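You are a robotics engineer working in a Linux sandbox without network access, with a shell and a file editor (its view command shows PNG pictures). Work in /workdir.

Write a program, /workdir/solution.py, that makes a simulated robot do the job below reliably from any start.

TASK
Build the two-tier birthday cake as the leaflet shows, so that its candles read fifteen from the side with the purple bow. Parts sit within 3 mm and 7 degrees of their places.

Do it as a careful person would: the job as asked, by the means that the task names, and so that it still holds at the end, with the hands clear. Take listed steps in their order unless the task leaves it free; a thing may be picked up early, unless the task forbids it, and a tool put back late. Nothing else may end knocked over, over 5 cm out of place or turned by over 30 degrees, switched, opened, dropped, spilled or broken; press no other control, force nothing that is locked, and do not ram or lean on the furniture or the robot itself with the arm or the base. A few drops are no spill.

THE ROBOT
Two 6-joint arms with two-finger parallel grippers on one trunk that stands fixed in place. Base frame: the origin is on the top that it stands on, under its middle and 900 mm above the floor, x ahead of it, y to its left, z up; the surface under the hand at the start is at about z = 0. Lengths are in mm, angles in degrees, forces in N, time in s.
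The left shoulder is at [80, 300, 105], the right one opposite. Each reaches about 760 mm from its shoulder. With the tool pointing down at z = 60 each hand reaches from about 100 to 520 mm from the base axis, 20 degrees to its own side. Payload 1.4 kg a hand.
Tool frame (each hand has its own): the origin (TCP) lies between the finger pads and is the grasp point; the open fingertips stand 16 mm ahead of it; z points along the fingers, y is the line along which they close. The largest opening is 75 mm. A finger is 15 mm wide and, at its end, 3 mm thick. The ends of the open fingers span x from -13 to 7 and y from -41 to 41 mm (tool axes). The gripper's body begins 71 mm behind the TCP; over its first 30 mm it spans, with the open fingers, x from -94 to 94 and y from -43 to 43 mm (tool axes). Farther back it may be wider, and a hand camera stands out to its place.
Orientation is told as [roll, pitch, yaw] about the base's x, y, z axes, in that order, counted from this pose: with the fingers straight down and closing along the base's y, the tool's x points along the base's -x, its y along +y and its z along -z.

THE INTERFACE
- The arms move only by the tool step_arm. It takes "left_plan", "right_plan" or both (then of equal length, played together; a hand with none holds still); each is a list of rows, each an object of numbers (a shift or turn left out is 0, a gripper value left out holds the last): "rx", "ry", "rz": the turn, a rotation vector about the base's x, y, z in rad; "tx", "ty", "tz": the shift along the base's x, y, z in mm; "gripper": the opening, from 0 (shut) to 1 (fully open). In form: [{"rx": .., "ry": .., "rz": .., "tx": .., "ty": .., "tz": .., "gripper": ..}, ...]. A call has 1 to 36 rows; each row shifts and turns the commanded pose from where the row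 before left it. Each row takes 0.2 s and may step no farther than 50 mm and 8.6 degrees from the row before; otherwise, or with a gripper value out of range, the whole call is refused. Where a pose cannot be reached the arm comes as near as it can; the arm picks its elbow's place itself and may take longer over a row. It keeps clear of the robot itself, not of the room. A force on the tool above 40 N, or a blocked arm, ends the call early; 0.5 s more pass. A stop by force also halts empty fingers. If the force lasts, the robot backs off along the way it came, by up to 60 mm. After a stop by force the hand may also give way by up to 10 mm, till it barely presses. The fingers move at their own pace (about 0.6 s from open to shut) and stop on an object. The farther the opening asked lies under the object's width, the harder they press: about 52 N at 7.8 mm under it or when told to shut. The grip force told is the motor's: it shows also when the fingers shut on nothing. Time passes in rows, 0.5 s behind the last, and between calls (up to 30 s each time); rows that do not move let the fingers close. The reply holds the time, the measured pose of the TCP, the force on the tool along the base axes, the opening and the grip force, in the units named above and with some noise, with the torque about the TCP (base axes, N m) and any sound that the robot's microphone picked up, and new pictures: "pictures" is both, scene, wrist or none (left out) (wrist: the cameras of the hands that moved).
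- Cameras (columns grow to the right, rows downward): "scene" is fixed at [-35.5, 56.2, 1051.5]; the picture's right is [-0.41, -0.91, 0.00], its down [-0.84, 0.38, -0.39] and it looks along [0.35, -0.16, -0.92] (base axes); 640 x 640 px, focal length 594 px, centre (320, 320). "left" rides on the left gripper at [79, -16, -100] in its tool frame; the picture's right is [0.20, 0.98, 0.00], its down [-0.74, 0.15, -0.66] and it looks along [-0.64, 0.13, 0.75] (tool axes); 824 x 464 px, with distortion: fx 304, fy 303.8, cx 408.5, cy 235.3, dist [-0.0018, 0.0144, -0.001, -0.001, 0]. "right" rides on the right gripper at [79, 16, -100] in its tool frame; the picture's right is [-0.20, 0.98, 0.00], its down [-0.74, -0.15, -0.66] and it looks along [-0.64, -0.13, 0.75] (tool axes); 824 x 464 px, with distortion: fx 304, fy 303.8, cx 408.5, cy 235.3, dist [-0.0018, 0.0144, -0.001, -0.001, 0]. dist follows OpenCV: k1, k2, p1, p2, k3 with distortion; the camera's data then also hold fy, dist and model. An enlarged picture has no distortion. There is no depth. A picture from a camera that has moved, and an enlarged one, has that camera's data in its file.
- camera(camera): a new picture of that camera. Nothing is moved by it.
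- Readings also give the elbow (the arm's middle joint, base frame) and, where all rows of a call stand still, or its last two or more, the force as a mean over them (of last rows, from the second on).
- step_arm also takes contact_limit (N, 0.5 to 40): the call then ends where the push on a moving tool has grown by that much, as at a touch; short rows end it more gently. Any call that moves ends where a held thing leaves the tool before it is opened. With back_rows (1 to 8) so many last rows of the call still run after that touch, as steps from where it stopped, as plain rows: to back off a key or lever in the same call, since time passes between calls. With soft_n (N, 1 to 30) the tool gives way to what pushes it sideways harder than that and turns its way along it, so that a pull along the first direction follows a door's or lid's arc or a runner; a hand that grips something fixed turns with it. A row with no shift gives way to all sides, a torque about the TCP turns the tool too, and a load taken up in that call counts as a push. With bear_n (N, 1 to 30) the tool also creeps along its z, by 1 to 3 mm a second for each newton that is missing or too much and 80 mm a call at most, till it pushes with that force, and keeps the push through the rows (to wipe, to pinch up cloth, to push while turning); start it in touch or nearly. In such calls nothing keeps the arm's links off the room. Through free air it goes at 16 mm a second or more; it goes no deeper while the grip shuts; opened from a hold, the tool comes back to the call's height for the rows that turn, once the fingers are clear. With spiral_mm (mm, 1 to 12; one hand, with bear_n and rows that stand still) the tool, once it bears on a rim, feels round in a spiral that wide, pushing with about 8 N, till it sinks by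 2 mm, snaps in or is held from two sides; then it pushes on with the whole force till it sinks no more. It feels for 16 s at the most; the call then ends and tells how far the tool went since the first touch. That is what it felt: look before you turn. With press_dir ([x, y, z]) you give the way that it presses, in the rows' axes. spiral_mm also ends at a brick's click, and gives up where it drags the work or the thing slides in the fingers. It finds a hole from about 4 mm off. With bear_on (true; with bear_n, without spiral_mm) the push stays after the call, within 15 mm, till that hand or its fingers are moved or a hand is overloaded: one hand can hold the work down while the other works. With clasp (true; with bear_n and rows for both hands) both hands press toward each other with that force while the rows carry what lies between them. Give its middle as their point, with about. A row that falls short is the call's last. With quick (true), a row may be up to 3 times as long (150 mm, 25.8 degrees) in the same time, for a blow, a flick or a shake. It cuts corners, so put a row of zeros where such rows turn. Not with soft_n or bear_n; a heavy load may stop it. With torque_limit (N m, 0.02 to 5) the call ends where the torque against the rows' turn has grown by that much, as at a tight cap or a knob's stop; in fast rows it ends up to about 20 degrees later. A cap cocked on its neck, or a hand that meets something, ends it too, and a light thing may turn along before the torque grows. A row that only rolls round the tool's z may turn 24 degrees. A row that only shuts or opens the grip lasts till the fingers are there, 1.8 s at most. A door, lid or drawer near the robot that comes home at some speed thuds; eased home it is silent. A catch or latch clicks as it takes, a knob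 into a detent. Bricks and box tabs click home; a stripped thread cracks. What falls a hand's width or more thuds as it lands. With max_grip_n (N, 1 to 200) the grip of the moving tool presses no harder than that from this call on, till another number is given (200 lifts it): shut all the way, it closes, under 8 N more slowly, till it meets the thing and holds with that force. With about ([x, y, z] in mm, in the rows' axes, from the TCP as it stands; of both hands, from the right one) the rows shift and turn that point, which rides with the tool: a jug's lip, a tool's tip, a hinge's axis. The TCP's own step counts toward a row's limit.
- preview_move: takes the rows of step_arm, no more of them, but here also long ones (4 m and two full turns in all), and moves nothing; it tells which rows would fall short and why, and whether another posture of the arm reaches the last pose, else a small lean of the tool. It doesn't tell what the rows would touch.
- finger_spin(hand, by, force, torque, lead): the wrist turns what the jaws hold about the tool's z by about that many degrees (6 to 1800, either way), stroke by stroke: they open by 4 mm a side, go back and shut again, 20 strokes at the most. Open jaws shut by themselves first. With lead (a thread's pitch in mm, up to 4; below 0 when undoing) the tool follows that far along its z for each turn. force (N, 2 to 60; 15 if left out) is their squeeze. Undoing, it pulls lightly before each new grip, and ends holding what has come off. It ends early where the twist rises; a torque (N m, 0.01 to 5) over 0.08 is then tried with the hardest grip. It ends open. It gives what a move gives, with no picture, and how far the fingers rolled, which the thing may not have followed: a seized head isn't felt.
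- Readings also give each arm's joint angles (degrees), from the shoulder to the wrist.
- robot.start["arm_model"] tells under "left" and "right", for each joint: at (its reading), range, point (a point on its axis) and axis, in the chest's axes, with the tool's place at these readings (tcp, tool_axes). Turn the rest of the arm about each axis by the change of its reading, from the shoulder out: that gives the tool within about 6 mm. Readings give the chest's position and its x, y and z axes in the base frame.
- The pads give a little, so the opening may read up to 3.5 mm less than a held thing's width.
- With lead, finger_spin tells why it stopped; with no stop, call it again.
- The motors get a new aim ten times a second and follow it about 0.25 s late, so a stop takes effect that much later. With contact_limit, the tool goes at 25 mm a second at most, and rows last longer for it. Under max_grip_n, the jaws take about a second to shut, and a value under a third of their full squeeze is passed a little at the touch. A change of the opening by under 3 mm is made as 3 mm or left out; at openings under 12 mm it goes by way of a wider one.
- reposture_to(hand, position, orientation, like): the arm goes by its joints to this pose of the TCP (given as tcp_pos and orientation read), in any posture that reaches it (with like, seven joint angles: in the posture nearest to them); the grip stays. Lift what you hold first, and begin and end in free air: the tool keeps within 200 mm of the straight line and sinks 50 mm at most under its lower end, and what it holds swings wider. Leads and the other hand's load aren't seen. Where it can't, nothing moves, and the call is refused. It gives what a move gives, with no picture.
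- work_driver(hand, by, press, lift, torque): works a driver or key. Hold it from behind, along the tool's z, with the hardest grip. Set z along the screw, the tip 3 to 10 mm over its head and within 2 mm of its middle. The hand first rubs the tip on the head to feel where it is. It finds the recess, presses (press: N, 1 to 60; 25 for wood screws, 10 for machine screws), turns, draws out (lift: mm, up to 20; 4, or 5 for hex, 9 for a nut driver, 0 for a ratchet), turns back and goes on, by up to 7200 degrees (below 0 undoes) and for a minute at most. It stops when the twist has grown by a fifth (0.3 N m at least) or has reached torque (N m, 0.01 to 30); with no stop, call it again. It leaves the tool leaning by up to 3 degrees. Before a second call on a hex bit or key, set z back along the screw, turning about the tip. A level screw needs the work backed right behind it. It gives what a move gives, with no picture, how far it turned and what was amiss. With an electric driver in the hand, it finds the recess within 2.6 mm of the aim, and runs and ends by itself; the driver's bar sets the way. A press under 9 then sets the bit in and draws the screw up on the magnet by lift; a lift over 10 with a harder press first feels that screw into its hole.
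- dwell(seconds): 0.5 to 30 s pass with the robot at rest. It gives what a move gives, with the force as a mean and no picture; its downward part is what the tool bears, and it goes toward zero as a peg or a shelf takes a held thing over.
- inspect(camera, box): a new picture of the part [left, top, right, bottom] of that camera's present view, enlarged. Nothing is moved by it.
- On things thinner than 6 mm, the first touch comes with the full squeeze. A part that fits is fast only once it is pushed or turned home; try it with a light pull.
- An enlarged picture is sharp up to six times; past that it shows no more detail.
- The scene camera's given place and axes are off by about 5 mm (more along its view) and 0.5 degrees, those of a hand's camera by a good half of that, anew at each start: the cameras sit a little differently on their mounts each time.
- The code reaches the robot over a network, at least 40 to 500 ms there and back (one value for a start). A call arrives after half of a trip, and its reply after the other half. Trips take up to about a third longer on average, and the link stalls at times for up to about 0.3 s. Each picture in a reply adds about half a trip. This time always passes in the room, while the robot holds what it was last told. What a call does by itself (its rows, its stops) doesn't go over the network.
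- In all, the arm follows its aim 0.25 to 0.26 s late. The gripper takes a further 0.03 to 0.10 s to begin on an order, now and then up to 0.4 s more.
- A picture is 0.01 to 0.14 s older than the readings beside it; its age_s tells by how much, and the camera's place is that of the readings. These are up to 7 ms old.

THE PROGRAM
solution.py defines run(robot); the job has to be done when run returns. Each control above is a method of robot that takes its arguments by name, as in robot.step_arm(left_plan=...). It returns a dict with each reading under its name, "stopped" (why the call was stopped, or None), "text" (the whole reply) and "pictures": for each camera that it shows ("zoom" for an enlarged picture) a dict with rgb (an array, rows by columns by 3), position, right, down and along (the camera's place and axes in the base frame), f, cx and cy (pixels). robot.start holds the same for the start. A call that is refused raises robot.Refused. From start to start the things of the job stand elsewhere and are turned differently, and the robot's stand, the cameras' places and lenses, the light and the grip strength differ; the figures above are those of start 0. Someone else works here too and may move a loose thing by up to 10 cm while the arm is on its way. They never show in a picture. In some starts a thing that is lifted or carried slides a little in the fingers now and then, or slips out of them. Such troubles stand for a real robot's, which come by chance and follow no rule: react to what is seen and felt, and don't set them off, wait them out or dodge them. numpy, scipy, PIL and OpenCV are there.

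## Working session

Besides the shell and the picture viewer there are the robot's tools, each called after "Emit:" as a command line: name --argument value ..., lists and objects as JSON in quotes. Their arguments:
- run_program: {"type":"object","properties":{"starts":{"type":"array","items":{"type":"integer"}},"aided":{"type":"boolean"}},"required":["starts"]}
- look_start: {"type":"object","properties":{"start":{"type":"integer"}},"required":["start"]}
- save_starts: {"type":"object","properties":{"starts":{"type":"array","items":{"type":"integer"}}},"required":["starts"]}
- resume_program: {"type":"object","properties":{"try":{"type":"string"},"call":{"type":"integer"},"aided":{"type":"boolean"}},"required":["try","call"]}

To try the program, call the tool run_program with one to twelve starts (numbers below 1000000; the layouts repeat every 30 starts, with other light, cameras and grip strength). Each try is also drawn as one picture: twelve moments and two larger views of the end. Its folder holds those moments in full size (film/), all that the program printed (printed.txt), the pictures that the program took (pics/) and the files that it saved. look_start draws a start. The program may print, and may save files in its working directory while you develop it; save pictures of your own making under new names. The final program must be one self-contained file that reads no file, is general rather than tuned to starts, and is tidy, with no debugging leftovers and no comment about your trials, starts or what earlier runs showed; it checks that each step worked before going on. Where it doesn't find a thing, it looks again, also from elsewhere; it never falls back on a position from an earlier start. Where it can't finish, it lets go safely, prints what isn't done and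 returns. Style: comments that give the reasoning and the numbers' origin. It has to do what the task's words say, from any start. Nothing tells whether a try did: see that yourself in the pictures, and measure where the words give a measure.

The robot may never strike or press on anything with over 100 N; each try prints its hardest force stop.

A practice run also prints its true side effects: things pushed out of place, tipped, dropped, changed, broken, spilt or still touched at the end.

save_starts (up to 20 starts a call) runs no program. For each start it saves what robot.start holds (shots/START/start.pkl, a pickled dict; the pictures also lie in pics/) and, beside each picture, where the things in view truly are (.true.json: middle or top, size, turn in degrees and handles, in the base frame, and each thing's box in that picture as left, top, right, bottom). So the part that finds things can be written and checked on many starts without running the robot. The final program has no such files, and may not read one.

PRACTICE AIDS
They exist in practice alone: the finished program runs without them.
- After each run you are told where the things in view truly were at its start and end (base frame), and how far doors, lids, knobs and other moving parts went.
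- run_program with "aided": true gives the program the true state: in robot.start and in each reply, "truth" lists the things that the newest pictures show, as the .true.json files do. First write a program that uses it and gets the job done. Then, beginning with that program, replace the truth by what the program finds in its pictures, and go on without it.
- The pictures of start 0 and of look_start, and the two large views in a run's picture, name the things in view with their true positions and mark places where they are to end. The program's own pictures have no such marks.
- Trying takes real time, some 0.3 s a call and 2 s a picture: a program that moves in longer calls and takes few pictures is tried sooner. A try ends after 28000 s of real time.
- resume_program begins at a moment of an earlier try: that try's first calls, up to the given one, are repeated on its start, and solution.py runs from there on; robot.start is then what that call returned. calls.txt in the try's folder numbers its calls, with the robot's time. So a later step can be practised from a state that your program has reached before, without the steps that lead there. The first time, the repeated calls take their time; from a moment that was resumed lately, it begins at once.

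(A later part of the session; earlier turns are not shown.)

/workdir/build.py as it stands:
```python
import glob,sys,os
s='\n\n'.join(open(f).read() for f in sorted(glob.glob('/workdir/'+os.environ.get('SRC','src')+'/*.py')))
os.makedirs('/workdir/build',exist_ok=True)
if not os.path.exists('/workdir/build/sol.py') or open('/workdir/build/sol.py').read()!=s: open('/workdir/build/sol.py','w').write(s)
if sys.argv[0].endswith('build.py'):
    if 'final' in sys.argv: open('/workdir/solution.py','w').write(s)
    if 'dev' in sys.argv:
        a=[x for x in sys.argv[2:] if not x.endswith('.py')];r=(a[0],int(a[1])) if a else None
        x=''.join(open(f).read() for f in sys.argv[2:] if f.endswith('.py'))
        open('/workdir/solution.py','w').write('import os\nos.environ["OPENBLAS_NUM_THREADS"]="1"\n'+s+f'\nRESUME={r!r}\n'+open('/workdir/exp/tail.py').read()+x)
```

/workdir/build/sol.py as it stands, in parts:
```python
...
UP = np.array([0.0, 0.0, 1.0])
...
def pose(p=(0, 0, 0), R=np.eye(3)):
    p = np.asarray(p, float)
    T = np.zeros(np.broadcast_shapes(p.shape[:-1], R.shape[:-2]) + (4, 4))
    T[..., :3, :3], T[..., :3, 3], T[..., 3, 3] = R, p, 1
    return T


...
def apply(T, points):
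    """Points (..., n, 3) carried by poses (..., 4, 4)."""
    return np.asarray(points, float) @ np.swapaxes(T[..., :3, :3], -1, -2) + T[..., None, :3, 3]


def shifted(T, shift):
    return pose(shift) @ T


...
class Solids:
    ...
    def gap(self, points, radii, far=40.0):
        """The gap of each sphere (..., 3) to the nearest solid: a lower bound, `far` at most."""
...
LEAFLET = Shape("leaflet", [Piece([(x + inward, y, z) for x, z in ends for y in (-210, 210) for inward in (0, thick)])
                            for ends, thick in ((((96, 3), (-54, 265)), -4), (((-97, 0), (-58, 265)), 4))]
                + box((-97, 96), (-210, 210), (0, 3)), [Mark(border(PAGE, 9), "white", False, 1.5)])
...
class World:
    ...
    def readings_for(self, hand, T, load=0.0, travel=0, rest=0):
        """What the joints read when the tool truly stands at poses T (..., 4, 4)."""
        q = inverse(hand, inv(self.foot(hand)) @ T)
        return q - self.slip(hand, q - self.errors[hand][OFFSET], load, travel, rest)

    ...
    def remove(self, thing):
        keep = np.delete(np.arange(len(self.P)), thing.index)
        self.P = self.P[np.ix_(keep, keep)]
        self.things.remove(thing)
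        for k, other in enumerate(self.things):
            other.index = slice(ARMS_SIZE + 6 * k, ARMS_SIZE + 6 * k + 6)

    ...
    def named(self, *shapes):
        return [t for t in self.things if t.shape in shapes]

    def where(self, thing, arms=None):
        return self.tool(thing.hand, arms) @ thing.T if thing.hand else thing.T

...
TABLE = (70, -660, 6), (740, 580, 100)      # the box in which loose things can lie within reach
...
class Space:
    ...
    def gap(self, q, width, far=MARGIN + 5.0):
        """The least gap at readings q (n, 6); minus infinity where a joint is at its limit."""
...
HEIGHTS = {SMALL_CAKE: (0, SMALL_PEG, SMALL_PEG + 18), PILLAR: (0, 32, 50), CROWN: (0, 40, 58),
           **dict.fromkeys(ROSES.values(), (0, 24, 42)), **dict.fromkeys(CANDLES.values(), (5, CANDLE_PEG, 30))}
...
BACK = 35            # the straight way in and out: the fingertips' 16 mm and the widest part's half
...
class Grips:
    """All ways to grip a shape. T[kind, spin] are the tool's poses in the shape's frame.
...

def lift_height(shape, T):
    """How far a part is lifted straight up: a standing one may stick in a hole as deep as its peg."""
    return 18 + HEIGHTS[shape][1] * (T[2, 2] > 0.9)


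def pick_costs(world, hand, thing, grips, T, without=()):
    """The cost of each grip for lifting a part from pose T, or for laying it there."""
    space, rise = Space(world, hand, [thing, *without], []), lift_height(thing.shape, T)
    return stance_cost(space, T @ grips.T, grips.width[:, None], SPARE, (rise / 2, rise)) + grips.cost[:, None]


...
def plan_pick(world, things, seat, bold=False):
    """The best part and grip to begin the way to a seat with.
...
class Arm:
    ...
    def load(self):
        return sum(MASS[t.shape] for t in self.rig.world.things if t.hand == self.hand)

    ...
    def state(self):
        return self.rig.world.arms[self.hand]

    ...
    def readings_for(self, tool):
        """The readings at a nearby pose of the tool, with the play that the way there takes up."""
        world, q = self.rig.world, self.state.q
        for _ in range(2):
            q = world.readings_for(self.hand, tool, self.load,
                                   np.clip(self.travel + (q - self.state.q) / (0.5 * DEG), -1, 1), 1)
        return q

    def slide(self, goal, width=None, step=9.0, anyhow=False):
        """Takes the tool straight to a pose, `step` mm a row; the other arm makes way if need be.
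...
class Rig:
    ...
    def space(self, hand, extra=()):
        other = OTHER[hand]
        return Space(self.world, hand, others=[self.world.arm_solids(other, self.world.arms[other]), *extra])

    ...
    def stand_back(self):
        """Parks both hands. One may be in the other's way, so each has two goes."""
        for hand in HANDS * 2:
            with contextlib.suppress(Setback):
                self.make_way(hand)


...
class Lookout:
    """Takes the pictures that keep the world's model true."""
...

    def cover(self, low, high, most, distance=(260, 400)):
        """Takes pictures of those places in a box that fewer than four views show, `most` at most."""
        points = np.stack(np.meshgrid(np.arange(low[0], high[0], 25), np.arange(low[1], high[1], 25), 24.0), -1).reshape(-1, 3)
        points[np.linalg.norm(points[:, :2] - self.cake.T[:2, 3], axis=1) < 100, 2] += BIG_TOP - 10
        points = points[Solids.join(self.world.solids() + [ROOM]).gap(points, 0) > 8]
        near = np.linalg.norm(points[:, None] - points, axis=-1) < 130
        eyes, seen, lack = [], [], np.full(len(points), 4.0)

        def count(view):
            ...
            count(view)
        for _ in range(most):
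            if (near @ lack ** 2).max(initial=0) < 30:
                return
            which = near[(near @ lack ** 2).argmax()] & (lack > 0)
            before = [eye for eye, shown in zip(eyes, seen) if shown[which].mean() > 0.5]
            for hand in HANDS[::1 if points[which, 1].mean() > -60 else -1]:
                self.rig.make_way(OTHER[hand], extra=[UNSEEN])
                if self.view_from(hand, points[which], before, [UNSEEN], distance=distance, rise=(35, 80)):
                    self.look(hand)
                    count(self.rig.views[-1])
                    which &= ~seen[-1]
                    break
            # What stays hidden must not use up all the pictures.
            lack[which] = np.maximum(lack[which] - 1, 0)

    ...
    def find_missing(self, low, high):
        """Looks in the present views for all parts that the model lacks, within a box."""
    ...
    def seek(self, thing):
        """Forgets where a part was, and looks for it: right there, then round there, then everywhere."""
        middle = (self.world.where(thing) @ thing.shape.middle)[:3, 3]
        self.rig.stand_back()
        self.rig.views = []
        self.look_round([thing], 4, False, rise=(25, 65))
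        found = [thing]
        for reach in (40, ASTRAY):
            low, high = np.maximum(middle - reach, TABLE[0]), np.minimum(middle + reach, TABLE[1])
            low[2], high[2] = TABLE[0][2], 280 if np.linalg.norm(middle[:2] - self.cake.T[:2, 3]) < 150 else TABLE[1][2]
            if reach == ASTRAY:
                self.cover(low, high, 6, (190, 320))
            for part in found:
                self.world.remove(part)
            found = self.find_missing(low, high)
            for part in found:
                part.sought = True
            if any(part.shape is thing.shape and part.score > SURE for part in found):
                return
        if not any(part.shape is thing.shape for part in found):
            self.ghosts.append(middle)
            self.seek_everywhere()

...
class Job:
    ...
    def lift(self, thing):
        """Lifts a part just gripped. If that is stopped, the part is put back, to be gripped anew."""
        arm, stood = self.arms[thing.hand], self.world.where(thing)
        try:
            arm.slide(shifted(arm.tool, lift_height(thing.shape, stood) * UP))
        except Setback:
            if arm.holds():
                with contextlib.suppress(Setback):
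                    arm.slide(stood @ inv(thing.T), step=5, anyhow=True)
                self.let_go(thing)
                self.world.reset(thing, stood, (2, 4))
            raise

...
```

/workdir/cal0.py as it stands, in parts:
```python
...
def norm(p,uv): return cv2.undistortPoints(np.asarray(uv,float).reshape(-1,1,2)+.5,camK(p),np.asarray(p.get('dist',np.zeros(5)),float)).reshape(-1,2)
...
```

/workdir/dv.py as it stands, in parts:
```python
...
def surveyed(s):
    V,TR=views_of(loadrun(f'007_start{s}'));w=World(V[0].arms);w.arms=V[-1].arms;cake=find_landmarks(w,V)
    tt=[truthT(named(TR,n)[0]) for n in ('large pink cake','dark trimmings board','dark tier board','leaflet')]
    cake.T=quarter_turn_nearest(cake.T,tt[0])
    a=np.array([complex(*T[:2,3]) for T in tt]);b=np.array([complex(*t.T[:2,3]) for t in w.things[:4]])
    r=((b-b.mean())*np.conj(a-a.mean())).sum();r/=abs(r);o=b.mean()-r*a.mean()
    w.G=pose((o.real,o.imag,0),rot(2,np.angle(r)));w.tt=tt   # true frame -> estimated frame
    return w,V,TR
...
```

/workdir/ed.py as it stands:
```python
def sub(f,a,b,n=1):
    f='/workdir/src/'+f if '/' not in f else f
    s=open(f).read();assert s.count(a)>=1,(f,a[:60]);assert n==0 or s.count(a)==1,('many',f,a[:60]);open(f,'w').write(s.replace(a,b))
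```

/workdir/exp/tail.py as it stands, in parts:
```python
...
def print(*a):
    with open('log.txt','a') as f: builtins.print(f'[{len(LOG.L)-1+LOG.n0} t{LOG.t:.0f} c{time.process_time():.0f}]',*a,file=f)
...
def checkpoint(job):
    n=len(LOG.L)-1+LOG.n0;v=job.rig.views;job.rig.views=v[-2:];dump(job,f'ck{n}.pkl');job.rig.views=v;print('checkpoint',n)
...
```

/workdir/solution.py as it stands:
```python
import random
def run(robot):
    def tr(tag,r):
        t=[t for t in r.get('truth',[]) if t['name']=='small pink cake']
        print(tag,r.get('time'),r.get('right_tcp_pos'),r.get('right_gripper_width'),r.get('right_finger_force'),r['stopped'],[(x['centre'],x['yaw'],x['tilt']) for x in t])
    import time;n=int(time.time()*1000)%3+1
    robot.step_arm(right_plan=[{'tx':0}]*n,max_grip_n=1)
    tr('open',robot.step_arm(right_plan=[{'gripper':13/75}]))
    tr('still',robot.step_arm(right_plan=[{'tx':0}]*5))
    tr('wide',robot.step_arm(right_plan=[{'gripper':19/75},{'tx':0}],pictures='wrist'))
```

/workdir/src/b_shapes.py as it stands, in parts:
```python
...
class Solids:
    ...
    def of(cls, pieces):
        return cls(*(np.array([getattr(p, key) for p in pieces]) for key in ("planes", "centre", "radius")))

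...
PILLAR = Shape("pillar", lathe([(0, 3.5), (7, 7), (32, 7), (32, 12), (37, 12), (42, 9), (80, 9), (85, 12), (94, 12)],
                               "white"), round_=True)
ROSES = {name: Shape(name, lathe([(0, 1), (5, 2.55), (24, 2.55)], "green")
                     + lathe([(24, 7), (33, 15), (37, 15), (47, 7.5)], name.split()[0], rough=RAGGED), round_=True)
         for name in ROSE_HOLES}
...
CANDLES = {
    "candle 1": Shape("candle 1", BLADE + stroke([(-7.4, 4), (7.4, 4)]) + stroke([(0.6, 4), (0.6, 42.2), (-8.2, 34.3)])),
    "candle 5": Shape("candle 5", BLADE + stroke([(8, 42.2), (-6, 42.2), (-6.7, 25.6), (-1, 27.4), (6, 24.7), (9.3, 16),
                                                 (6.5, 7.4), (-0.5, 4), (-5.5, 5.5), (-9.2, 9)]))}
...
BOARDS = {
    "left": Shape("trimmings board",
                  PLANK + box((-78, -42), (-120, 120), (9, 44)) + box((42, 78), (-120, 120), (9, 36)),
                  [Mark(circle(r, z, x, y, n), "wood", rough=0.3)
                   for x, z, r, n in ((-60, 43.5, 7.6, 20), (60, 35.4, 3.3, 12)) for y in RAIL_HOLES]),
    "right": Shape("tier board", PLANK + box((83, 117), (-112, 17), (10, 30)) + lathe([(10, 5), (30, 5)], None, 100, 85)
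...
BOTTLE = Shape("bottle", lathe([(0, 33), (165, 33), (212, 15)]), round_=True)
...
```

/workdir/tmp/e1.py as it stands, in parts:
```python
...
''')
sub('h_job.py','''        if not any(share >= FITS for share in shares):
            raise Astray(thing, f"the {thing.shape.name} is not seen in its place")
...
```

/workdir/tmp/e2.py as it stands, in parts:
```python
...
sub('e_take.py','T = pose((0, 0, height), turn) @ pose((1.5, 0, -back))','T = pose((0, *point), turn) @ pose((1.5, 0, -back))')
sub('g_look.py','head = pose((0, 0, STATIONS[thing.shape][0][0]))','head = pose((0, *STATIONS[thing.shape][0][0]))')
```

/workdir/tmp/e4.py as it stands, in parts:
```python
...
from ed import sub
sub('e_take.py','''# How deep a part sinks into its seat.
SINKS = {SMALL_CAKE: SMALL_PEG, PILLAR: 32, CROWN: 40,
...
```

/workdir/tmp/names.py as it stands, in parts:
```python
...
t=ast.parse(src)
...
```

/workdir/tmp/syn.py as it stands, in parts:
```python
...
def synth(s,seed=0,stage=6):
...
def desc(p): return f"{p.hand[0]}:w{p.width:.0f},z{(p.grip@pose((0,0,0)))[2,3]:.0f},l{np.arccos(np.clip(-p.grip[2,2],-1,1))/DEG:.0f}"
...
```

```bash
cd /workdir; cat src/d_find.py
```

```text
# ---------------------------------------------------------------- finding things

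ON_TABLE = (8, 8, 0.2, 0.1, 0.1, 4)     # the doubt about a flat thing just found: it cannot tip or float


def spot_big_cake(world, view):
    """The large cake in the camera's frame, up to quarter turns, from the holes in its top."""
    pink = likeness(cv2.GaussianBlur(view.rgb, (0, 0), 0.7) / view.cast, "pink") > 0.5
    contours, tree = cv2.findContours(pink.astype(np.uint8), cv2.RETR_CCOMP, cv2.CHAIN_APPROX_NONE)
    spots = []
    for contour, links in zip(contours, tree[0] if contours else ()):
        if links[3] >= 0 and len(contour) > 12:
            centre, (short, long_), _ = cv2.fitEllipse(contour)
            if short > 0.25 * long_ and abs(cv2.contourArea(contour) / (np.pi * short * long_ / 4) - 1) < 0.1:
                spots.append(centre)
    if len(spots) < 6:
        return None
    camera, rays = world.camera(view), view.rays(spots)
    down = rays @ camera[:3, :3].T
    rays, down = rays[down[:, 2] < -0.1], down[down[:, 2] < -0.1]
    on_top = (camera[:3, 3] + down * ((BIG_TOP - camera[2, 3]) / down[:, 2:])) @ (1, 1j, 0)
    holes = np.array([(x, y, BIG_TOP) for x, y in PILLAR_HOLES + sum(ROSE_HOLES.values(), [])])
    model, best = holes @ (1, 1j, 0), None
    # Any two spots may be neighbouring pillar holes; the other holes have to bear that out.
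    for a, b in itertools.permutations(on_top, 2):
        turn = (b - a) / (model[1] - model[0])
        if 0.75 < abs(turn) < 1.3:
            apart = np.abs((a + (model - model[0]) * turn)[:, None] - on_top)
            cost = np.minimum(apart.min(1), 14).sum()
            if (apart.min(1) < 14).sum() >= 6 and (best is None or cost < best[0]):
                best = cost, apart.min(1) < 14, apart.argmin(1), a - model[0] * turn, np.angle(turn)
    if best is None:
        return None
    _, found, match, centre, yaw = best
    start = to_twist(inv(camera) @ pose((centre.real, centre.imag, 0), rot(2, yaw)))
    _, turn, shift = cv2.solvePnP(holes[found], rays[match[found], :2].copy(), np.eye(3), None,
                                  start[3:].copy(), start[:3].copy(), True)
    T = from_twist(np.r_[shift.ravel(), turn.ravel()])
    seen = apply(T, holes[found])
    return T if np.abs(seen / seen[:, 2:] - rays[match[found]]).max() * view.f[0] < 2 else None


def quarter_turn_nearest(T, like):
    return T @ pose(R=rot(2, np.round(to_twist(inv(T) @ like)[5] / (np.pi / 2)) * np.pi / 2))


def upright(T):
    return pose((T[0, 3], T[1, 3], 0), rot(2, np.arctan2(T[1, 0] - T[0, 1], T[0, 0] + T[1, 1])))


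class Votes:
    """Tells how far the views that see a point agree that it has a colour."""

    def __init__(self, world, views):
        self.views = []
        boards = world.named(*BOARDS.values())
        for view in views:
            camera = world.camera(view)
            # The depth of the known solids, with and without the boards, at every sixth pixel.
            coarse = np.stack(np.meshgrid(*(np.arange(0, n + 5, 6) for n in view.size)), -1)
            rays = unit(view.rays(coarse)) @ camera[:3, :3].T
            depth, other = (np.minimum(solids.first_hit(camera[:3, 3], rays, 2), 5000).reshape(coarse.shape[:2])
                            for solids in (world.blockers(view), world.blockers(view, boards)))
            # The cakes, the leaflet and the arms have the parts' colours too: a vote for a point
            # in front of them counts little.
            worth = np.where(other < np.minimum(depth + 1, 5000), 0.15, 1)
            self.views.append((view, camera.astype(np.float32), np.dstack([depth, worth]).astype(np.float32)))

    def at(self, colours, points):
        """For each colour the least and the most share at the points.

        Half a view is added that doubts the colour, or grants it: where little is seen, neither
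        a part nor free space is believed.
        """
        flat = points.reshape(-1, points.shape[-2], 3).astype(np.float32)
        sums = np.zeros((len(colours), 2) + flat.shape[:2], np.float32)
        for view, camera, known in self.views:
            local = (flat - camera[:3, 3]) @ camera[:3, :3]
            pixels = view.pixels(local)
            shown = view.shows(pixels)
            if not shown.any():
                continue
            distance = np.sqrt(np.einsum("ijk,ijk->ij", local, local))
            depth, worth = cv2.split(cv2.remap(known, pixels / 6, None, cv2.INTER_NEAREST))
            shown &= distance < depth + 6
            weight, worth, rgb = np.minimum(1, 450 / distance[shown]), worth[shown], view.colours(pixels)[shown]
            for (ayes, total), colour in zip(sums, colours):
                like = likeness(rgb, colour)
                ayes[shown] += weight * like * worth
                total[shown] += weight * (1 - like * (1 - worth))
        return [((ayes + np.float32([0, 0.25])[:, None, None]) / (total + 0.5)).reshape((2,) + points.shape[:-1])
                for ayes, total in sums]

    def contrast(self, colour, T, inside, outside):
        """For poses T, how much more of the colour the inside points have than the outside ones."""
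        least, most = self.at([colour], apply(T, np.vstack([inside, outside])))[0]
        return least[..., :len(inside)].mean(-1) - most[..., len(inside):].mean(-1)

    def blobs(self, colours, low, high, cell, size):
        """For each colour the middles of its blobs of about this size in a box, the clearest first."""
        cells = np.stack(np.meshgrid(*(np.arange(a, b + 0.01, cell, dtype=np.float32) for a, b in zip(low, high)),
                                     indexing="ij"), -1)
        found = {}
        for colour, (least, most) in zip(colours, self.at(colours, cells)):
            clear = (ndimage.gaussian_filter(least, size / 5 / cell) - 0.7 * ndimage.gaussian_filter(most, 0.8 * size / cell))
            peaks = (clear == ndimage.maximum_filter(clear, int(1.5 * size / cell))) & (clear > 0.08)
            found[colour] = cells[peaks][np.argsort(-clear[peaks])].astype(float)
        return found


def find_flat(votes, colour, rim, xs, ys):
    """The level pose, facing the robot within 25 degrees, that has the colour just inside a rim."""
    inward = unit(rim.mean(0) - rim)
    best, steps = np.zeros(3), (xs, ys, np.arange(-24, 25, 8))
    for _ in range(2):
        tries = best + np.stack(np.meshgrid(*steps), -1).reshape(-1, 3)
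        T = pose(tries * (1, 1, 0), rot(2, np.pi + tries[:, 2] * DEG))
        merit = votes.contrast(colour, T, rim + 14 * inward, rim - 14 * inward)
        best, steps = tries[merit.argmax()], (np.arange(-15, 16, 3), np.arange(-15, 16, 3), np.arange(-6, 6.1, 1.5))
    return T[merit.argmax()], merit.max()


def recalibrate(world, fits):
    """Learns all anew from earlier fits: the arms' errors are too large for one linear step."""
    for thing in world.things:
        world.reset(thing, upright(thing.T), (30, 30, 0.2, 0.1, 0.1, 8))
    world.forget_arms()
    for view, thing, T in fits:
        world.measure(view, thing, T)


def find_landmarks(world, views):
    """Finds the large cake, the boards and the leaflet and, from their looks, the arms' errors."""
    spotted = [(view, T) for view in views for T in [spot_big_cake(world, view)] if T is not None]
    if not spotted:
        return None
    places = np.array([(world.camera(view) @ T)[:3, 3] for view, T in spotted])
    view, T = spotted[np.linalg.norm(places - np.median(places, axis=0), axis=1).argmin()]
    cake = world.add(BIG_CAKE, upright(world.camera(view) @ T), ON_TABLE)
    expected = [world.seen_from(view, cake)[0] for view, _ in spotted]
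    fits = [(view, cake, quarter_turn_nearest(T, near)) for (view, T), near in zip(spotted, expected)
            if np.linalg.norm(T[:3, 3] - near[:3, 3]) < 120]
    for _ in range(2):
        recalibrate(world, fits)

    votes = Votes(world, views)
    plank = border([(140, -130, 10), (140, 130, 10), (-140, 130, 10), (-140, -130, 10)], 45)
    searches = [(BOARDS[hand], "wood", plank, np.arange(160, 600, 20), SIDE[hand] * np.arange(60, 600, 20))
                for hand in HANDS]
    searches.append((LEAFLET, "white", border(PAGE, 60), np.arange(400, 700, 20), np.arange(-450, 250, 20)))
    for shape, *search in searches:
        T, merit = find_flat(votes, *search)
        if merit > 0.25:
            world.add(shape, T, ON_TABLE)
    for _ in range(2):
        fitted = {(view, thing) for view, thing, _ in fits}
        for view, thing in itertools.product(views, world.things):
            lines = None if (view, thing) in fitted else world.measure(view, thing, need=0.6)
            if lines is not None and lines.share >= 0.6:
                fits.append((view, thing, lines.T))
        recalibrate(world, fits)
    return cake


# Points on the four corners of the bow's loops, above and below the ribbon that runs all round.
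BOW = np.array([(101.5 * np.cos(a * DEG), 101.5 * np.sin(a * DEG), z) for z in (26, 42) for a in (-12, -9, 9, 12)])


def bow_shares(world, views, cake):
    """For each quarter turn of the large cake, how purple the bow's place is and how well it is seen."""
    points = apply(cake.T @ pose(R=rot(2, np.arange(4) * np.pi / 2)), BOW)
    outward, purple, seen = unit((points - cake.T[:3, 3]) * (1, 1, 0)), np.zeros(4), np.zeros(4)
    for view in views:
        camera = world.camera(view)
        pixels = view.pixels(apply(inv(camera), points))
        free = ~world.blockers(view, [cake]).hide(camera[:3, 3], points.reshape(-1, 3), 3).reshape(4, -1)
        weight = view.shows(pixels) * free * np.clip(3 * (unit(camera[:3, 3] - points) * outward).sum(-1) - 0.3, 0, 1)
        purple += (weight * likeness(view.colours(pixels), "purple")).reshape(4, 2, -1).mean(2).min(1)
        seen += weight.mean(1)
    return purple / (seen + 0.05), seen


def find_upright(votes, colour, inside, outside, low, high):
    """The place on the table or a board at which a round, upright thing's colour stands out most."""
    best, steps = np.zeros(3), [np.arange(a, b + 1, 12) for a, b in zip(low, high)]
    for _ in range(2):
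        tries = best + np.stack(np.meshgrid(*steps), -1).reshape(-1, 3)
        merit = votes.contrast(colour, pose(tries), inside, outside)
        best, steps = tries[merit.argmax()], [np.arange(-12, 13, 2)] * 2 + [np.arange(-6, 7, 3) * (high[2] > low[2])]
    return pose(best), merit.max()


def find_bottle(world, views):
    """The open bottle is clear: only its label, 90 to 135 mm up, shows where it stands."""
    T, merit = find_upright(Votes(world, views), "label", np.vstack([circle(22, z, n=8) for z in (100, 120)]),
                            np.vstack([circle(46, z, n=8) for z in (100, 120)]), (400, -100, 0), (760, 640, 0))
    return world.add(BOTTLE, T, ON_TABLE) if merit > 0.17 else None


def find_small_cake(world, views, low, high):
    """Finds the small cake by its pink top, and its turn by the two dark slots in that."""
    votes, rings = Votes(world, views), (circle(47, SMALL_TOP - 3, n=12), circle(64, SMALL_TOP + 1, n=12))
    rough, merit = find_upright(votes, "pink", *rings, low, high)
    if merit < 0.25:
        return
    slots = np.array([(x, y + k, SMALL_TOP) for x, y in SLOTS.values() for k in (-3, 0, 3)])
    beside, doubt = np.vstack([slots + (k, 0, 0) for k in (-8, 8)]), (3, 3, 3, 1, 1, 4)
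    near = np.stack(np.meshgrid([-3, 0, 3], [-3, 0, 3], [-3, 0, 3]), -1).reshape(-1, 1, 3)

    def turned(T):
        tries = (shifted(T, near) @ pose(R=rot(2, np.arange(0, 360, 4) * DEG))).reshape(-1, 4, 4)
        return tries[votes.contrast("icing", tries, beside, slots).argmax()]

    def best_of(poses):
        fits = []
        for T in poses:
            cake = world.add(SMALL_CAKE, T, doubt)
            fits.append((line_up(world, views, cake)[0], cake.T))
            world.remove(cake)
        return max(fits, key=lambda fit: fit[0])

    # In few views the colour tells little of its height, and its plate fits as well one scallop of 16 further on.
    T = best_of(turned(find_upright(votes, "pink", *rings, *(rough[:3, 3] + [(-12, -12, rise), (12, 12, rise)]))[0])
                for rise in (0, 7, -7, 14))[1]
    share, T = best_of([turned(T), *(T @ pose(R=rot(2, np.array([0, 1, -1]) * np.pi / 8)))])
    if share + merit / 2 > 0.6:
        world.add(SMALL_CAKE, T, doubt).score = share + merit / 2


def colour_merit(votes, supports, shape, T):
    """For poses T, how far the shape's colours lie inside it and not round it.

    A hundredth is taken off for each mm, beyond the models' roughness, that it floats or sinks in.
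    """
    corners = apply(T, shape.corners[::max(1, len(shape.corners) // 30)])
    gap = corners[..., 2].min(-1)
    unrest = np.maximum(-gap - 3, 0) + np.maximum(np.minimum(gap, supports.gap(corners, 0).min(-1)) - 4, 0)
    return np.mean([votes.contrast(colour, T, *points) for colour, points in shape.samples.items()], axis=0) - 0.01 * unrest


def guesses(world, votes, supports, shape, blob, likely):
    """A few unlike poses near a blob that suit the shape's colours."""
    merit = functools.partial(colour_merit, votes, supports, shape)
    turns = frame(spread(80), (0.36, 0.48, 0.8))
    if not shape.round:
        turns = np.concatenate([turns[::3] @ rot(2, a) for a in np.arange(0, 360, 45) * DEG])
    heights = next(iter(shape.samples.values()))[0][:, 2]
    anchors, centre = np.arange(0, np.ptp(heights) - 10, 16), (heights.min() + heights.max()) / 2

    def tries_with(turns):
        return np.concatenate([pose(blob, turns) @ pose((0, 0, -z)) for z in anchors + centre - anchors.mean()])

    def improved(T, turn):
        for size in (1, 0.7, 0.4):
            twists = world.rng.standard_normal((80, 6)) * size * np.r_[3, 3, 5, turn, turn, 1.5 * turn]
            near = np.concatenate([T[None], shape.moved(T, twists)])
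            T = near[merit(near).argmax()]
        return T

    tries = tries_with(turns)
    merits = merit(tries)
    best, found = merits.max(), []
    while len(found) < 3 and merits.max() > max(0.1, best - 0.2):
        T = tries[merits.argmax()]
        apart = angle_between(tries[:, :3, 2], T[:3, 2])
        merits[np.maximum(apart, angle_between(tries[:, :3, 0], T[:3, 0]) * (not shape.round)) < 50 * DEG] = 0
        found.append(improved(T, 10 * DEG))
    if found:
        # Most parts look much the same upside down.
        found.append(found[0] @ pose((0, 0, 2 * centre), rot(0, np.pi)))
        tries = tries_with(likely)
        found.append(improved(tries[merit(tries).argmax()], 0))
    return found


def line_up(world, views, thing):
    """Moves a roughly known thing onto its outlines in several views at once; learns nothing yet.

    Gives the share of its outline that is found there, and the fit in each view.
    """
    ranked = []
    for view in views:
        T, _, spread_ = world.seen_from(view, thing)
        lines = world.lines(view, thing, T, spread_)
        if lines is not None:
            ranked.append((lines.count / lines.whole / np.linalg.norm(T[:3, 3]), view, lines))
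    ranked = sorted(ranked, key=lambda r: -r[0])[:6]
    if not ranked:
        return 0, []
    doubt = world.P[thing.index, thing.index].copy()
    thing.T = thing.shape.moved(thing.T, search([r[2] for r in ranked], np.zeros(6), doubt, world.rng))
    sets = [world.lines(view, thing, world.seen_from(view, thing)[0], doubt / 9) for _, view, _ in ranked]
    thing.T = thing.shape.moved(thing.T, search([s for s in sets if s is not None], np.zeros(6), doubt / 9, world.rng))
    world.reset(thing, thing.T, (0.7, 1.5))
    fits = [(view, lines) for _, view, _ in ranked for lines in [world.fit(view, thing)] if lines is not None]
    world.P[thing.index, thing.index] = doubt
    # As with the votes, a doubting half view is added.
    return sum(lines.share for _, lines in fits) / (len(fits) + 0.5), fits


TABLE = (70, -660, 6), (740, 580, 100)      # the box in which loose things can lie within reach
SURE = 0.92          # a score that true finds nearly always reach, and wrong ones nearly never


def is_free(solids, shape, T):
    """Whether a shape's top part lies clear of the solids: its lower end may stick in a hole."""
    return (solids.gap(apply(T, next(iter(shape.samples.values()))[0]), 0) < 0).mean() < 0.35


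def find_parts(world, views, wanted, low, high, likely, ghosts=()):
    """Looks for these shapes in a box and adds those that it finds, one for each entry at most.

    likely: the turns that a part most likely has. ghosts: points where a close look found none.
    """
    def tested(shape, T):
        # The colours tell least about where a part lies along its own axis.
        thing = world.add(shape, T, (3, 3, 7, 8, 8, 8))
        share = line_up(world, views, thing)[0]
        world.remove(thing)
        return share + colour_merit(votes, known, shape, thing.T[None])[0] / 2, shape, thing.T

    def rank(fit):
        """Of two good fits the one with a likely turn comes first."""
        return fit[0] + 0.1 * (np.abs(likely - fit[2][:3, :3]).max((1, 2)).min() < 0.2)

    colours = {shape: next(iter(shape.samples)) for shape in wanted}
    blobs, added = Votes(world, views).blobs(list(set(colours.values())), low, high, 6, 20), []
    for colour in dict.fromkeys(colours.values()):
        shapes = [shape for shape in wanted if colours[shape] == colour]
        votes, known, found, sure = Votes(world, views), Solids.join(world.solids()), [], []
        for blob in blobs[colour][:8 + 3 * len(shapes)]:
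            if len(sure) == len(shapes) or Solids.join([known] + sure).gap(blob[None], 0)[0] < 2:
                continue
            here = [tested(shape, T) for shape in dict.fromkeys(shapes) for T in guesses(world, votes, known, shape, blob, likely)]
            # The search is a random one: going on from the best fit often finds a better.
            for _ in range(3):
                here += [tested(shape, T) for score, shape, T in sorted(here, key=rank)[-1:] if score > 0.5]
            found += here
            sure += [shape.solids.at(T) for score, shape, T in sorted(here, key=rank)[-1:]
                     if score > SURE and is_free(Solids.join([known] + sure), shape, T)]
        for score, shape, T in sorted(found, key=rank, reverse=True):
            doubted = any(np.linalg.norm((T @ shape.middle)[:3, 3] - ghost) < 25 for ghost in ghosts)
            if score > (SURE if doubted else 0.6) and shape in shapes and is_free(Solids.join(world.solids()), shape, T):
                shapes.remove(shape)
                added.append(world.add(shape, T, (2, 5)))
                added[-1].score = score
    return added
```

```bash
cd /workdir; python3 - <<'E'
from ed import sub
sub('e_take.py','''def lift_height(shape, T):
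    """How far a part is lifted straight up: a standing one may stick in a hole as deep as its peg."""
    return 18 + HEIGHTS[shape][1] * (T[2, 2] > 0.9)
''','''def lift_height(shape, T):
    """How far a part has to be lifted straight up: a standing one may stick in a hole as deep as its peg."""
    return 18 + HEIGHTS[shape][1] if T[2, 2] > 0.9 else 4
''')
sub('h_job.py','''        arm, stood = self.arms[thing.hand], self.world.where(thing)
        try:
            arm.slide(shifted(arm.tool, lift_height(thing.shape, stood) * UP))
''','''        arm, stood = self.arms[thing.hand], self.world.where(thing)
        height = lift_height(thing.shape, stood)
        goals = shifted(arm.tool, max(height, 18) * UP)[None]
        if height < 18:
            # A lying part may also leave the way the fingers came: there may be no room above, or no reach.
            goals = np.array([goals[0], shifted(arm.tool @ pose((0, 0, -BACK)), height * UP)])
        try:
            arm.slide(goals[self.rig.space(thing.hand).gap(arm.readings_for(goals), arm.state.width, 4).clip(max=4).argmax()])
''')
sub('g_look.py','''    def cover(self, low, high, most, distance=(260, 400)):''','''    def cover(self, low, high, most, distance=(260, 400), rise=(35, 80)):''')
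sub('g_look.py','''distance=distance, rise=(35, 80)):''','''distance=distance, rise=rise):''')
sub('g_look.py','''        self.rig.stand_back()
        self.rig.views = []
        self.cover(*TABLE, 22)
''','''        self.rig.stand_back()
        self.rig.views = []
        # The leaflet stands like a tent, and what has rolled in at its open end shows only from there.
        for leaflet in self.world.named(LEAFLET):
            mouth = max(apply(leaflet.T, [(0, -190, 0), (0, 190, 0)]), key=lambda point: point[1])
            low, high = mouth + (-90, -70, 6), mouth + (90, 70, 60)
            self.cover(low, high, 5, (150, 260), (15, 50))
            if self.find_missing(low, high):
                return
        self.cover(*TABLE, 22)
''')
E
cat > exp/cap.py <<'E'
T_CAP=2600
_se=Lookout.seek_everywhere;NSE=[0]
def se(self):
    NSE[0]+=1
    if NSE[0]>3: raise TimeoutError('too many searches')
    print('seek everywhere');return _se(self)
Lookout.seek_everywhere=se
E
cat > tmp/syn2.py <<'E'
import sys;sys.path.insert(0,'/workdir');sys.path.insert(0,'/workdir/tmp')
from syn import *
import inspect;print(inspect.getsource(truthT))
E
python3 build.py; python3 tmp/names.py build/sol.py; python3 tmp/syn2.py; python3 - <<'E'
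import pickle,numpy as np
TR=pickle.load(open('/workdir/tmp/truth30.pkl','rb'))
for s in range(30):
    lf=[t for t in TR[s] if t['name']=='leaflet'][0]
    print(s,lf['centre'][:2],lf['yaw'],[(t['name'][:3],t['centre'],t['tilt']) for t in TR[s] if ('rose' in t['name'] or 'pillar' in t['name']) and (np.hypot(t['centre'][0]-80,t['centre'][1]-300)>570 or t['centre'][1]<lf['centre'][1]+240 and t['centre'][0]>430)])
E
```

```text
unused local key in genexpr
unused local key in genexpr
unused local colour in part
unused local M in squeezed
unused local colour in lathe
unused local x in lathe
unused local y in lathe
unused local rough in lathe
unused local step in border
unused local width in gripper_solids
unused local k in genexpr
unused local shapes in named
unused local without in solids
unused local arms in solids
unused local plank in find_landmarks
unused local votes in colour_merit
unused local turns in tries_with
unused local tested in find_parts
unused local tree in grow
unused local width in present
unused local spins in present
unused local other in crowding
unused local width in crowding
unused local world in ways_on
unused local seat in ways_on
unused local light in plan_pick
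unused local turned in plan_pick
unused local then in plan_pick
unused local at in path_along
unused local known in find_missing
unused local step in open_places
unused globals ['FINGER', 'RAIL_HOLES', '_', 'run', 'thick', 'x', 'y']
unknown attrs ['Refused', 'equations', 'preview_move', 'reposture_to', 'start', 'step_arm', 'vertices']
unused methods []
unused attrs ['edges', 'surprise']
def truthT(t,dz=0): return pose((t['centre'][0],t['centre'][1],dz),rot(2,(t['yaw']-90)*DEG))

0 [548.0, -170.0] -90.0 [('yel', [492.0, 58.0, 11.0], 65), ('yel', [438.0, -5.0, 11.0], 65)]
1 [558.0, -14.0] -90.0 [('red', [667.0, 291.0, 11.0], 65), ('red', [520.0, 175.0, 14.0], 65)]
2 [555.0, -35.0] -91.0 []
3 [554.0, -113.0] -91.0 []
4 [530.0, -239.0] -89.0 []
5 [547.0, -210.0] -89.0 [('red', [431.0, -8.0, 22.0], 137)]
6 [548.0, -220.0] -90.0 [('red', [614.0, 60.0, 11.0], 65)]
7 [526.0, -237.0] -90.0 []
8 [549.0, -50.0] -91.0 [('red', [523.0, 180.0, 11.0], 65)]
9 [543.0, -57.0] -90.0 []
10 [548.0, -220.0] -90.0 [('yel', [661.0, 126.0, 22.0], 137)]
11 [548.0, -172.0] -89.0 []
12 [551.0, -138.0] -89.0 [('yel', [656.0, 152.0, 11.0], 65)]
13 [548.0, -120.0] -90.0 [('whi', [438.0, 70.0, 12.0], 90)]
14 [553.0, -138.0] -89.0 []
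15 [548.0, -220.0] -90.0 [('yel', [644.0, 94.0, 11.0], 65), ('red', [647.0, 146.0, 11.0], 65)]
16 [548.0, -120.0] -90.0 []
17 [555.0, -114.0] -91.0 [('red', [451.0, -4.0, 11.0], 65)]
18 [554.0, -144.0] -92.0 []
19 [548.0, -220.0] -90.0 [('red', [601.0, 65.0, 22.0], 137)]
20 [558.0, -237.0] -90.0 []
21 [554.0, -140.0] -92.0 []
22 [557.0, -207.0] -90.0 []
23 [550.0, -118.0] -90.0 [('whi', [528.0, 66.0, 15.0], 90)]
24 [555.0, -214.0] -92.0 []
25 [548.0, -220.0] -90.0 [('red', [635.0, 159.0, 11.0], 65)]
26 [553.0, -77.0] -91.0 [('red', [658.0, 396.0, 11.0], 65)]
27 [549.0, -226.0] -91.0 []
28 [555.0, -256.0] -90.0 [('yel', [639.0, 88.0, 15.0], 90)]
29 [554.0, -140.0] -88.0 [('yel', [682.0, 149.0, 11.0], 65)]
```

```bash
cd /workdir; cat > tmp/syn2.py <<'E'
import sys;sys.path.insert(0,'/workdir');sys.path.insert(0,'/workdir/tmp')
from syn import *
for s,pos,tilt,name in ((29,(682,149,11),65,'yellow rose'),(10,(661,126,22),137,'yellow rose'),(15,(644,94,11),65,'yellow rose'),(28,(639,88,15),90,'yellow rose'),(6,(614,60,11),65,'red rose'),(1,(520,175,14),65,'red rose'),(8,(523,180,11),65,'red rose'),(23,(528,66,15),90,'pillar')):
    o=[]
    for yaw in ((0,90,180,270) if name!='pillar' else (270,)):
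        w=synth(s,1,4);sh=ROSES.get(name,PILLAR)
        for t in w.things[:]:
            if t.shape in (ROSES.values()) or t.shape is sh or t.shape in CANDLES.values(): w.remove(t)
        b=[t for t in TR[s] if t['name']=='water bottle']
        if b: w.add(BOTTLE,pose((*b[0]['centre'][:2],0)),(1,1))
        T=pose(pos,rot(2,yaw*DEG)@rot(1,tilt*DEG))@inv(sh.middle)
        T[2,3]+=(3 if s in(1,23) else 0)-apply(T,sh.corners)[:,2].min()
        t=w.add(sh,T,(1,1));big=w.named(BIG_CAKE)[0]
        seat=big.T@(pose((*ROSE_HOLES[name][0],56)) if name!='pillar' else pose((*PILLAR_HOLES[0],48)))
        p=plan_pick(w,[t],seat);pb=plan_pick(w,[t],seat,True)
        o.append(f"{p.cost:.0f}/{pb.cost:.0f}"+(' '+desc(pb)+' q3=%.0f'%(w.readings_for('left',T@pb.grip)[2]/DEG) if pb.hand else ''))
    print(s,pos,o,flush=True)
E
time python3 tmp/syn2.py
```

```text
29 (682, 149, 11) ['inf/16 l:w30,z30,l110 q3=34', 'inf/24 l:w30,z36,l80 q3=33', '12/12 l:w30,z44,l30 q3=35', '17/17 l:w30,z32,l100 q3=40']
10 (661, 126, 22) ['10/10 l:w5,z0,l170 q3=72', '9/9 l:w5,z11,l110 q3=53', 'inf/22 l:w30,z34,l100 q3=54', '9/9 l:w5,z11,l100 q3=69']
15 (644, 94, 11) ['inf/25 l:w30,z31,l110 q3=41', '14/14 l:w30,z43,l50 q3=42', '11/11 l:w30,z44,l30 q3=54', '18/18 l:w30,z30,l110 q3=51']
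28 (639, 88, 15) ['13/13 l:w5,z4,l120 q3=47', '13/13 l:w5,z13,l80 q3=40', '23/21 l:w30,z42,l50 q3=47', '12/12 l:w5,z12,l90 q3=58']
6 (614, 60, 11) ['inf/22 l:w30,z36,l90 q3=46', '29/29 l:w30,z44,l30 q3=35', '32/31 l:w30,z41,l50 q3=46', '17/17 l:w30,z35,l100 q3=38']
1 (520, 175, 14) ['inf/inf l:w30,z33,l170 q3=134', 'inf/inf l:w30,z33,l170 q3=14', 'inf/inf l:w30,z33,l170 q3=14', 'inf/inf l:w30,z33,l170 q3=49']
8 (523, 180, 11) ['inf/24 l:w30,z38,l70 q3=53', 'inf/28 l:w30,z43,l40 q3=108', 'inf/inf l:w30,z33,l170 q3=13', 'inf/inf l:w30,z33,l170 q3=43']
23 (528, 66, 15) ['inf/inf l:w24,z79,l160 q3=81']
real	1m22.119s
user	1m19.065s
sys	0m2.352s
```

```bash
cd /workdir; cat > tmp/syn3.py <<'E'
import sys;sys.path.insert(0,'/workdir');sys.path.insert(0,'/workdir/tmp')
from syn import *
for s,pos,tilt,name in ((1,(520,175,14),65,'red rose'),(8,(523,180,11),65,'red rose'),(23,(528,66,15),90,'pillar')):
    print(s,[(t['name'],t['centre'],t['yaw'],t['tilt']) for t in TR[s] if t['name'] in('water bottle','dark trimmings board','leaflet') or np.linalg.norm(np.subtract(t['centre'],pos))<90])
    for yaw in ((0,90,180,270) if name!='pillar' else (270,)):
      o=[]
      for drop in (None,BOTTLE,LEAFLET,BOARDS['left']):
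        w=synth(s,0,4);sh=ROSES.get(name,PILLAR)
        for t in w.things[:]:
            if t.shape in (ROSES.values()) or t.shape is sh or t.shape in CANDLES.values(): w.remove(t)
        b=[t for t in TR[s] if t['name']=='water bottle']
        if b: w.add(BOTTLE,pose((*b[0]['centre'][:2],0)),(1,1))
        for t in w.named(drop): w.remove(t)
        T=pose(pos,rot(2,yaw*DEG)@rot(1,tilt*DEG))@inv(sh.middle)
        T[2,3]+=(3 if s in(1,23) else 0)-apply(T,sh.corners)[:,2].min()
        t=w.add(sh,T,(1,1))
        o.append('%.0f'%pick_costs(w,'left',t,Grips.of(sh,True),T).min())
      print(' ',yaw,o,flush=True)
E
time python3 tmp/syn3.py; sed -n 195,244p src/b_shapes.py
```

```text
1 [('red rose pick', [520.0, 175.0, 14.0], 21.0, 65), ('dark trimmings board', [418.0, 355.0, 22.0], -90.0, 0), ('leaflet', [558.0, -14.0, 133.0], -90.0, 0), ('water bottle', [678.0, 404.0, 106.0], -98.0, 0)]
  0 ['inf', 'inf', '1', '11']
  90 ['inf', 'inf', '1', '4']
  180 ['inf', 'inf', '1', 'inf']
  270 ['inf', 'inf', '1', '11']
8 [('red rose pick', [523.0, 180.0, 11.0], -164.0, 65), ('dark trimmings board', [421.0, 340.0, 22.0], -90.0, 0), ('leaflet', [549.0, -50.0, 133.0], -91.0, 0), ('water bottle', [678.0, 404.0, 106.0], -98.0, 0)]
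  0 ['7', '7', '2', '6']
  90 ['11', '11', '1', '1']
  180 ['inf', 'inf', '2', '4']
  270 ['10', '10', '1', '2']
23 [('white cake pillar', [528.0, 66.0, 15.0], -2.0, 90), ('dark trimmings board', [418.0, 255.0, 22.0], -90.0, 0), ('leaflet', [550.0, -118.0, 133.0], -90.0, 0), ('water bottle', [678.0, 304.0, 106.0], -98.0, 0)]
  270 ['inf', 'inf', '2', '6']
CANDLES = {
    "candle 1": Shape("candle 1", BLADE + stroke([(-7.4, 4), (7.4, 4)]) + stroke([(0.6, 4), (0.6, 42.2), (-8.2, 34.3)])),
    "candle 5": Shape("candle 5", BLADE + stroke([(8, 42.2), (-6, 42.2), (-6.7, 25.6), (-1, 27.4), (6, 24.7), (9.3, 16),
                                                 (6.5, 7.4), (-0.5, 4), (-5.5, 5.5), (-9.2, 9)]))}

PLANK = box((-139.3, 139.3), (-129.3, 129.3), (0, 9), "wood", 0.7)
RAIL_HOLES = (-93, -31, 31, 93)
BOARDS = {
    "left": Shape("trimmings board",
                  PLANK + box((-78, -42), (-120, 120), (9, 44)) + box((42, 78), (-120, 120), (9, 36)),
                  [Mark(circle(r, z, x, y, n), "wood", rough=0.3)
                   for x, z, r, n in ((-60, 43.5, 7.6, 20), (60, 35.4, 3.3, 12)) for y in RAIL_HOLES]),
    "right": Shape("tier board", PLANK + box((83, 117), (-112, 17), (10, 30)) + lathe([(10, 5), (30, 5)], None, 100, 85)
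                   + box((-96, 5), (-77, -63), (10, 30)) + box((-96, 5), (23, 37), (10, 30)))}
PAGE = [(96, -210, 3), (96, 210, 3), (-54, 210, 265), (-54, -210, 265)]
# Its stand is a tent of three sheets, open at both ends: a part may lie in there.
LEAFLET = Shape("leaflet", [Piece([(x + inward, y, z) for x, z in ends for y in (-210, 210) for inward in (0, thick)])
                            for ends, thick in ((((96, 3), (-54, 265)), -4), (((-97, 0), (-58, 265)), 4))]
                + box((-97, 96), (-210, 210), (0, 3)), [Mark(border(PAGE, 9), "white", False, 1.5)])
BOTTLE = Shape("bottle", lathe([(0, 33), (165, 33), (212, 15)]), round_=True)


def finger_part(*sections):
    """From sections (z, least x, greatest x, thickness); y counts from the finger's inner face."""
    return Piece([(x, y, z) for z, x0, x1, thick in sections for x in (x0, x1) for y in (0, thick)])


FINGER_SECTIONS = [(16, -1, 5, 2.5), (4, -12, 7, 5.5), (-28, -40, 8, 15), (-42, -62, 8, 30), (-64, -62, 8, 30)]
FINGER = [finger_part(*FINGER_SECTIONS[:3]), finger_part(*FINGER_SECTIONS[2:]),
          finger_part((-42, -62, -60, 30), (-48, -97, -60, 20), (-60, -97, -60, 20))]
FINGERS = {s: Solids.of([Piece(p.corners * (1, s, 1)) for p in FINGER]) for s in (1, -1)}
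PALM = Solids.of(box((-95, 6), (-47, 47), (-84, -54)) + lathe([(-195, 30), (-80, 30)], None, -44))
LENS = {hand: Solids.of(box((72, 102), (-18 * s - 14, -18 * s + 14), (-126, -96))
                        + box((-20, 80), (-20 * s, 6 * s), (-120, -106))) for hand, s in SIDE.items()}
LINK = {length: Solids.of(lathe([(-35, 38), (length + 35, 38)])) for length in (UPPER_ARM, FOREARM, WRIST_LINK)}


def gripper_solids(hand, width, with_camera=True):
    sets = [FINGERS[s].at(pose((0, s * width / 2, 0))) for s in (1, -1)] + [PALM]
    return Solids.join(sets + [LENS[hand]] * with_camera)


def arm_solids(hand, q, width, with_camera=True):
    tool, points = chain(hand, q)
    across = rot(2, q[0])[:, 1]
    sets = [gripper_solids(hand, width, with_camera).at(tool)]
    sets += [link.at(pose(a, frame(b - a, across))) for link, a, b in zip(LINK.values(), points, points[1:])]
    outward = cross(points[2] - points[3], across)
    sets.append(LINK[WRIST_LINK].at(pose(points[3] - unit(outward) * 10, frame(-outward, across))))
    return Solids.join(sets)
real	0m6.496s
user	0m5.903s
sys	0m0.569s
```

```bash
cd /workdir; ls shots | head -40 | tr '\n' ' '; ls runs/027_start181 runs/027_start203 | head -30
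```

```text
0 1 10 11 12 13 14 15 16 17 18 19 20 21 22 23 24 25 26 27 28 29 3 32 4 5 6 7 8 9 runs/027_start181:
calls.txt
ck1036.pkl
ck110.pkl
ck148.pkl
ck205.pkl
ck265.pkl
ck321.pkl
ck331.pkl
ck352.pkl
ck458.pkl
ck534.pkl
ck641.pkl
ck72.pkl
ck736.pkl
ck837.pkl
ck944.pkl
crops
film
film.png
log.pkl
log.txt
pics
printed.txt
solution.py

runs/027_start203:
calls.txt
ck106.pkl
ck1088.pkl
```

```bash
cd /workdir; for d in runs/027_*; do echo $d $(stat -c '%w' $d/log.txt | cut -c12-19) $(stat -c '%y' $d/log.txt | cut -c12-19) $(stat -c '%y' $d/film.png | cut -c12-19) $(tail -1 $d/log.txt | cut -c1-60) $(grep -o '^\[[0-9]* t[0-9]* c[0-9]*' $d/log.txt | tail -1); done; nproc; free -m
```

```text
runs/027_start181 16:53:37 18:02:58 00:00:00 [1131 t2694 c169
runs/027_start183 16:54:51 18:05:41 00:00:00 [1290 t2549 c189
runs/027_start184 16:54:28 17:48:15 00:00:00 [952 t1750 c147] Not done: candle 1, candle 5. [952 t1750 c147
runs/027_start185 16:54:22 18:05:05 00:00:00 [1172 t2572 c212] Not done: small cake, crown, candle 1, can [1172 t2572 c212
runs/027_start187 16:55:02 18:01:31 00:00:00 [1194 t2586 c156
runs/027_start190 16:54:40 17:31:53 00:00:00 [714 t1355 c121] Not done: yellow rose, small cake, crown, c [714 t1355 c121
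runs/027_start195 16:54:20 18:06:52 00:00:00 [1249 t2004 c218] Not done: small cake, crown, candle 1, can [1249 t2004 c218
runs/027_start197 16:55:07 17:54:59 00:00:00 [1103 t2183 c228] Not done: small cake, crown, candle 1, can [1103 t2183 c228
runs/027_start198 16:53:50 17:45:18 00:00:00 [985 t1612 c123] Not done: candle 1, candle 5. [985 t1612 c123
runs/027_start200 16:55:01 17:58:32 00:00:00 [1120 t2199 c139] Not done: candle 1. [1120 t2199 c139
runs/027_start203 16:55:06 17:58:47 00:00:00 [1180 t2715 c235
runs/027_start209 16:54:55 17:35:28 00:00:00 [886 t1286 c113] The cake is built. [886 t1286 c113
2
               total        used        free      shared  buff/cache   available
Mem:            3984         356        3529          13         344        3628
Swap:              0           0           0
```

```bash
cd /workdir; cat > exp/cap.py <<'E'
T_CAP=3500;WALL=time.time()+50*60
_se=Lookout.seek_everywhere;NSE=[0]
def se(self):
    NSE[0]+=1
    if NSE[0]>3: raise TimeoutError('too many searches')
    print('seek everywhere');return _se(self)
Lookout.seek_everywhere=se
_fill2=Job.fill
def fill2(self,*a):
    if time.time()>WALL: checkpoint(self);raise TimeoutError('wall cap')
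    return _fill2(self,*a)
Job.fill=fill2
E
python3 build.py dev exp/cap.py; cp -r src src_bak_053; python3 -c "import solution"
```

```text
(no output)
```

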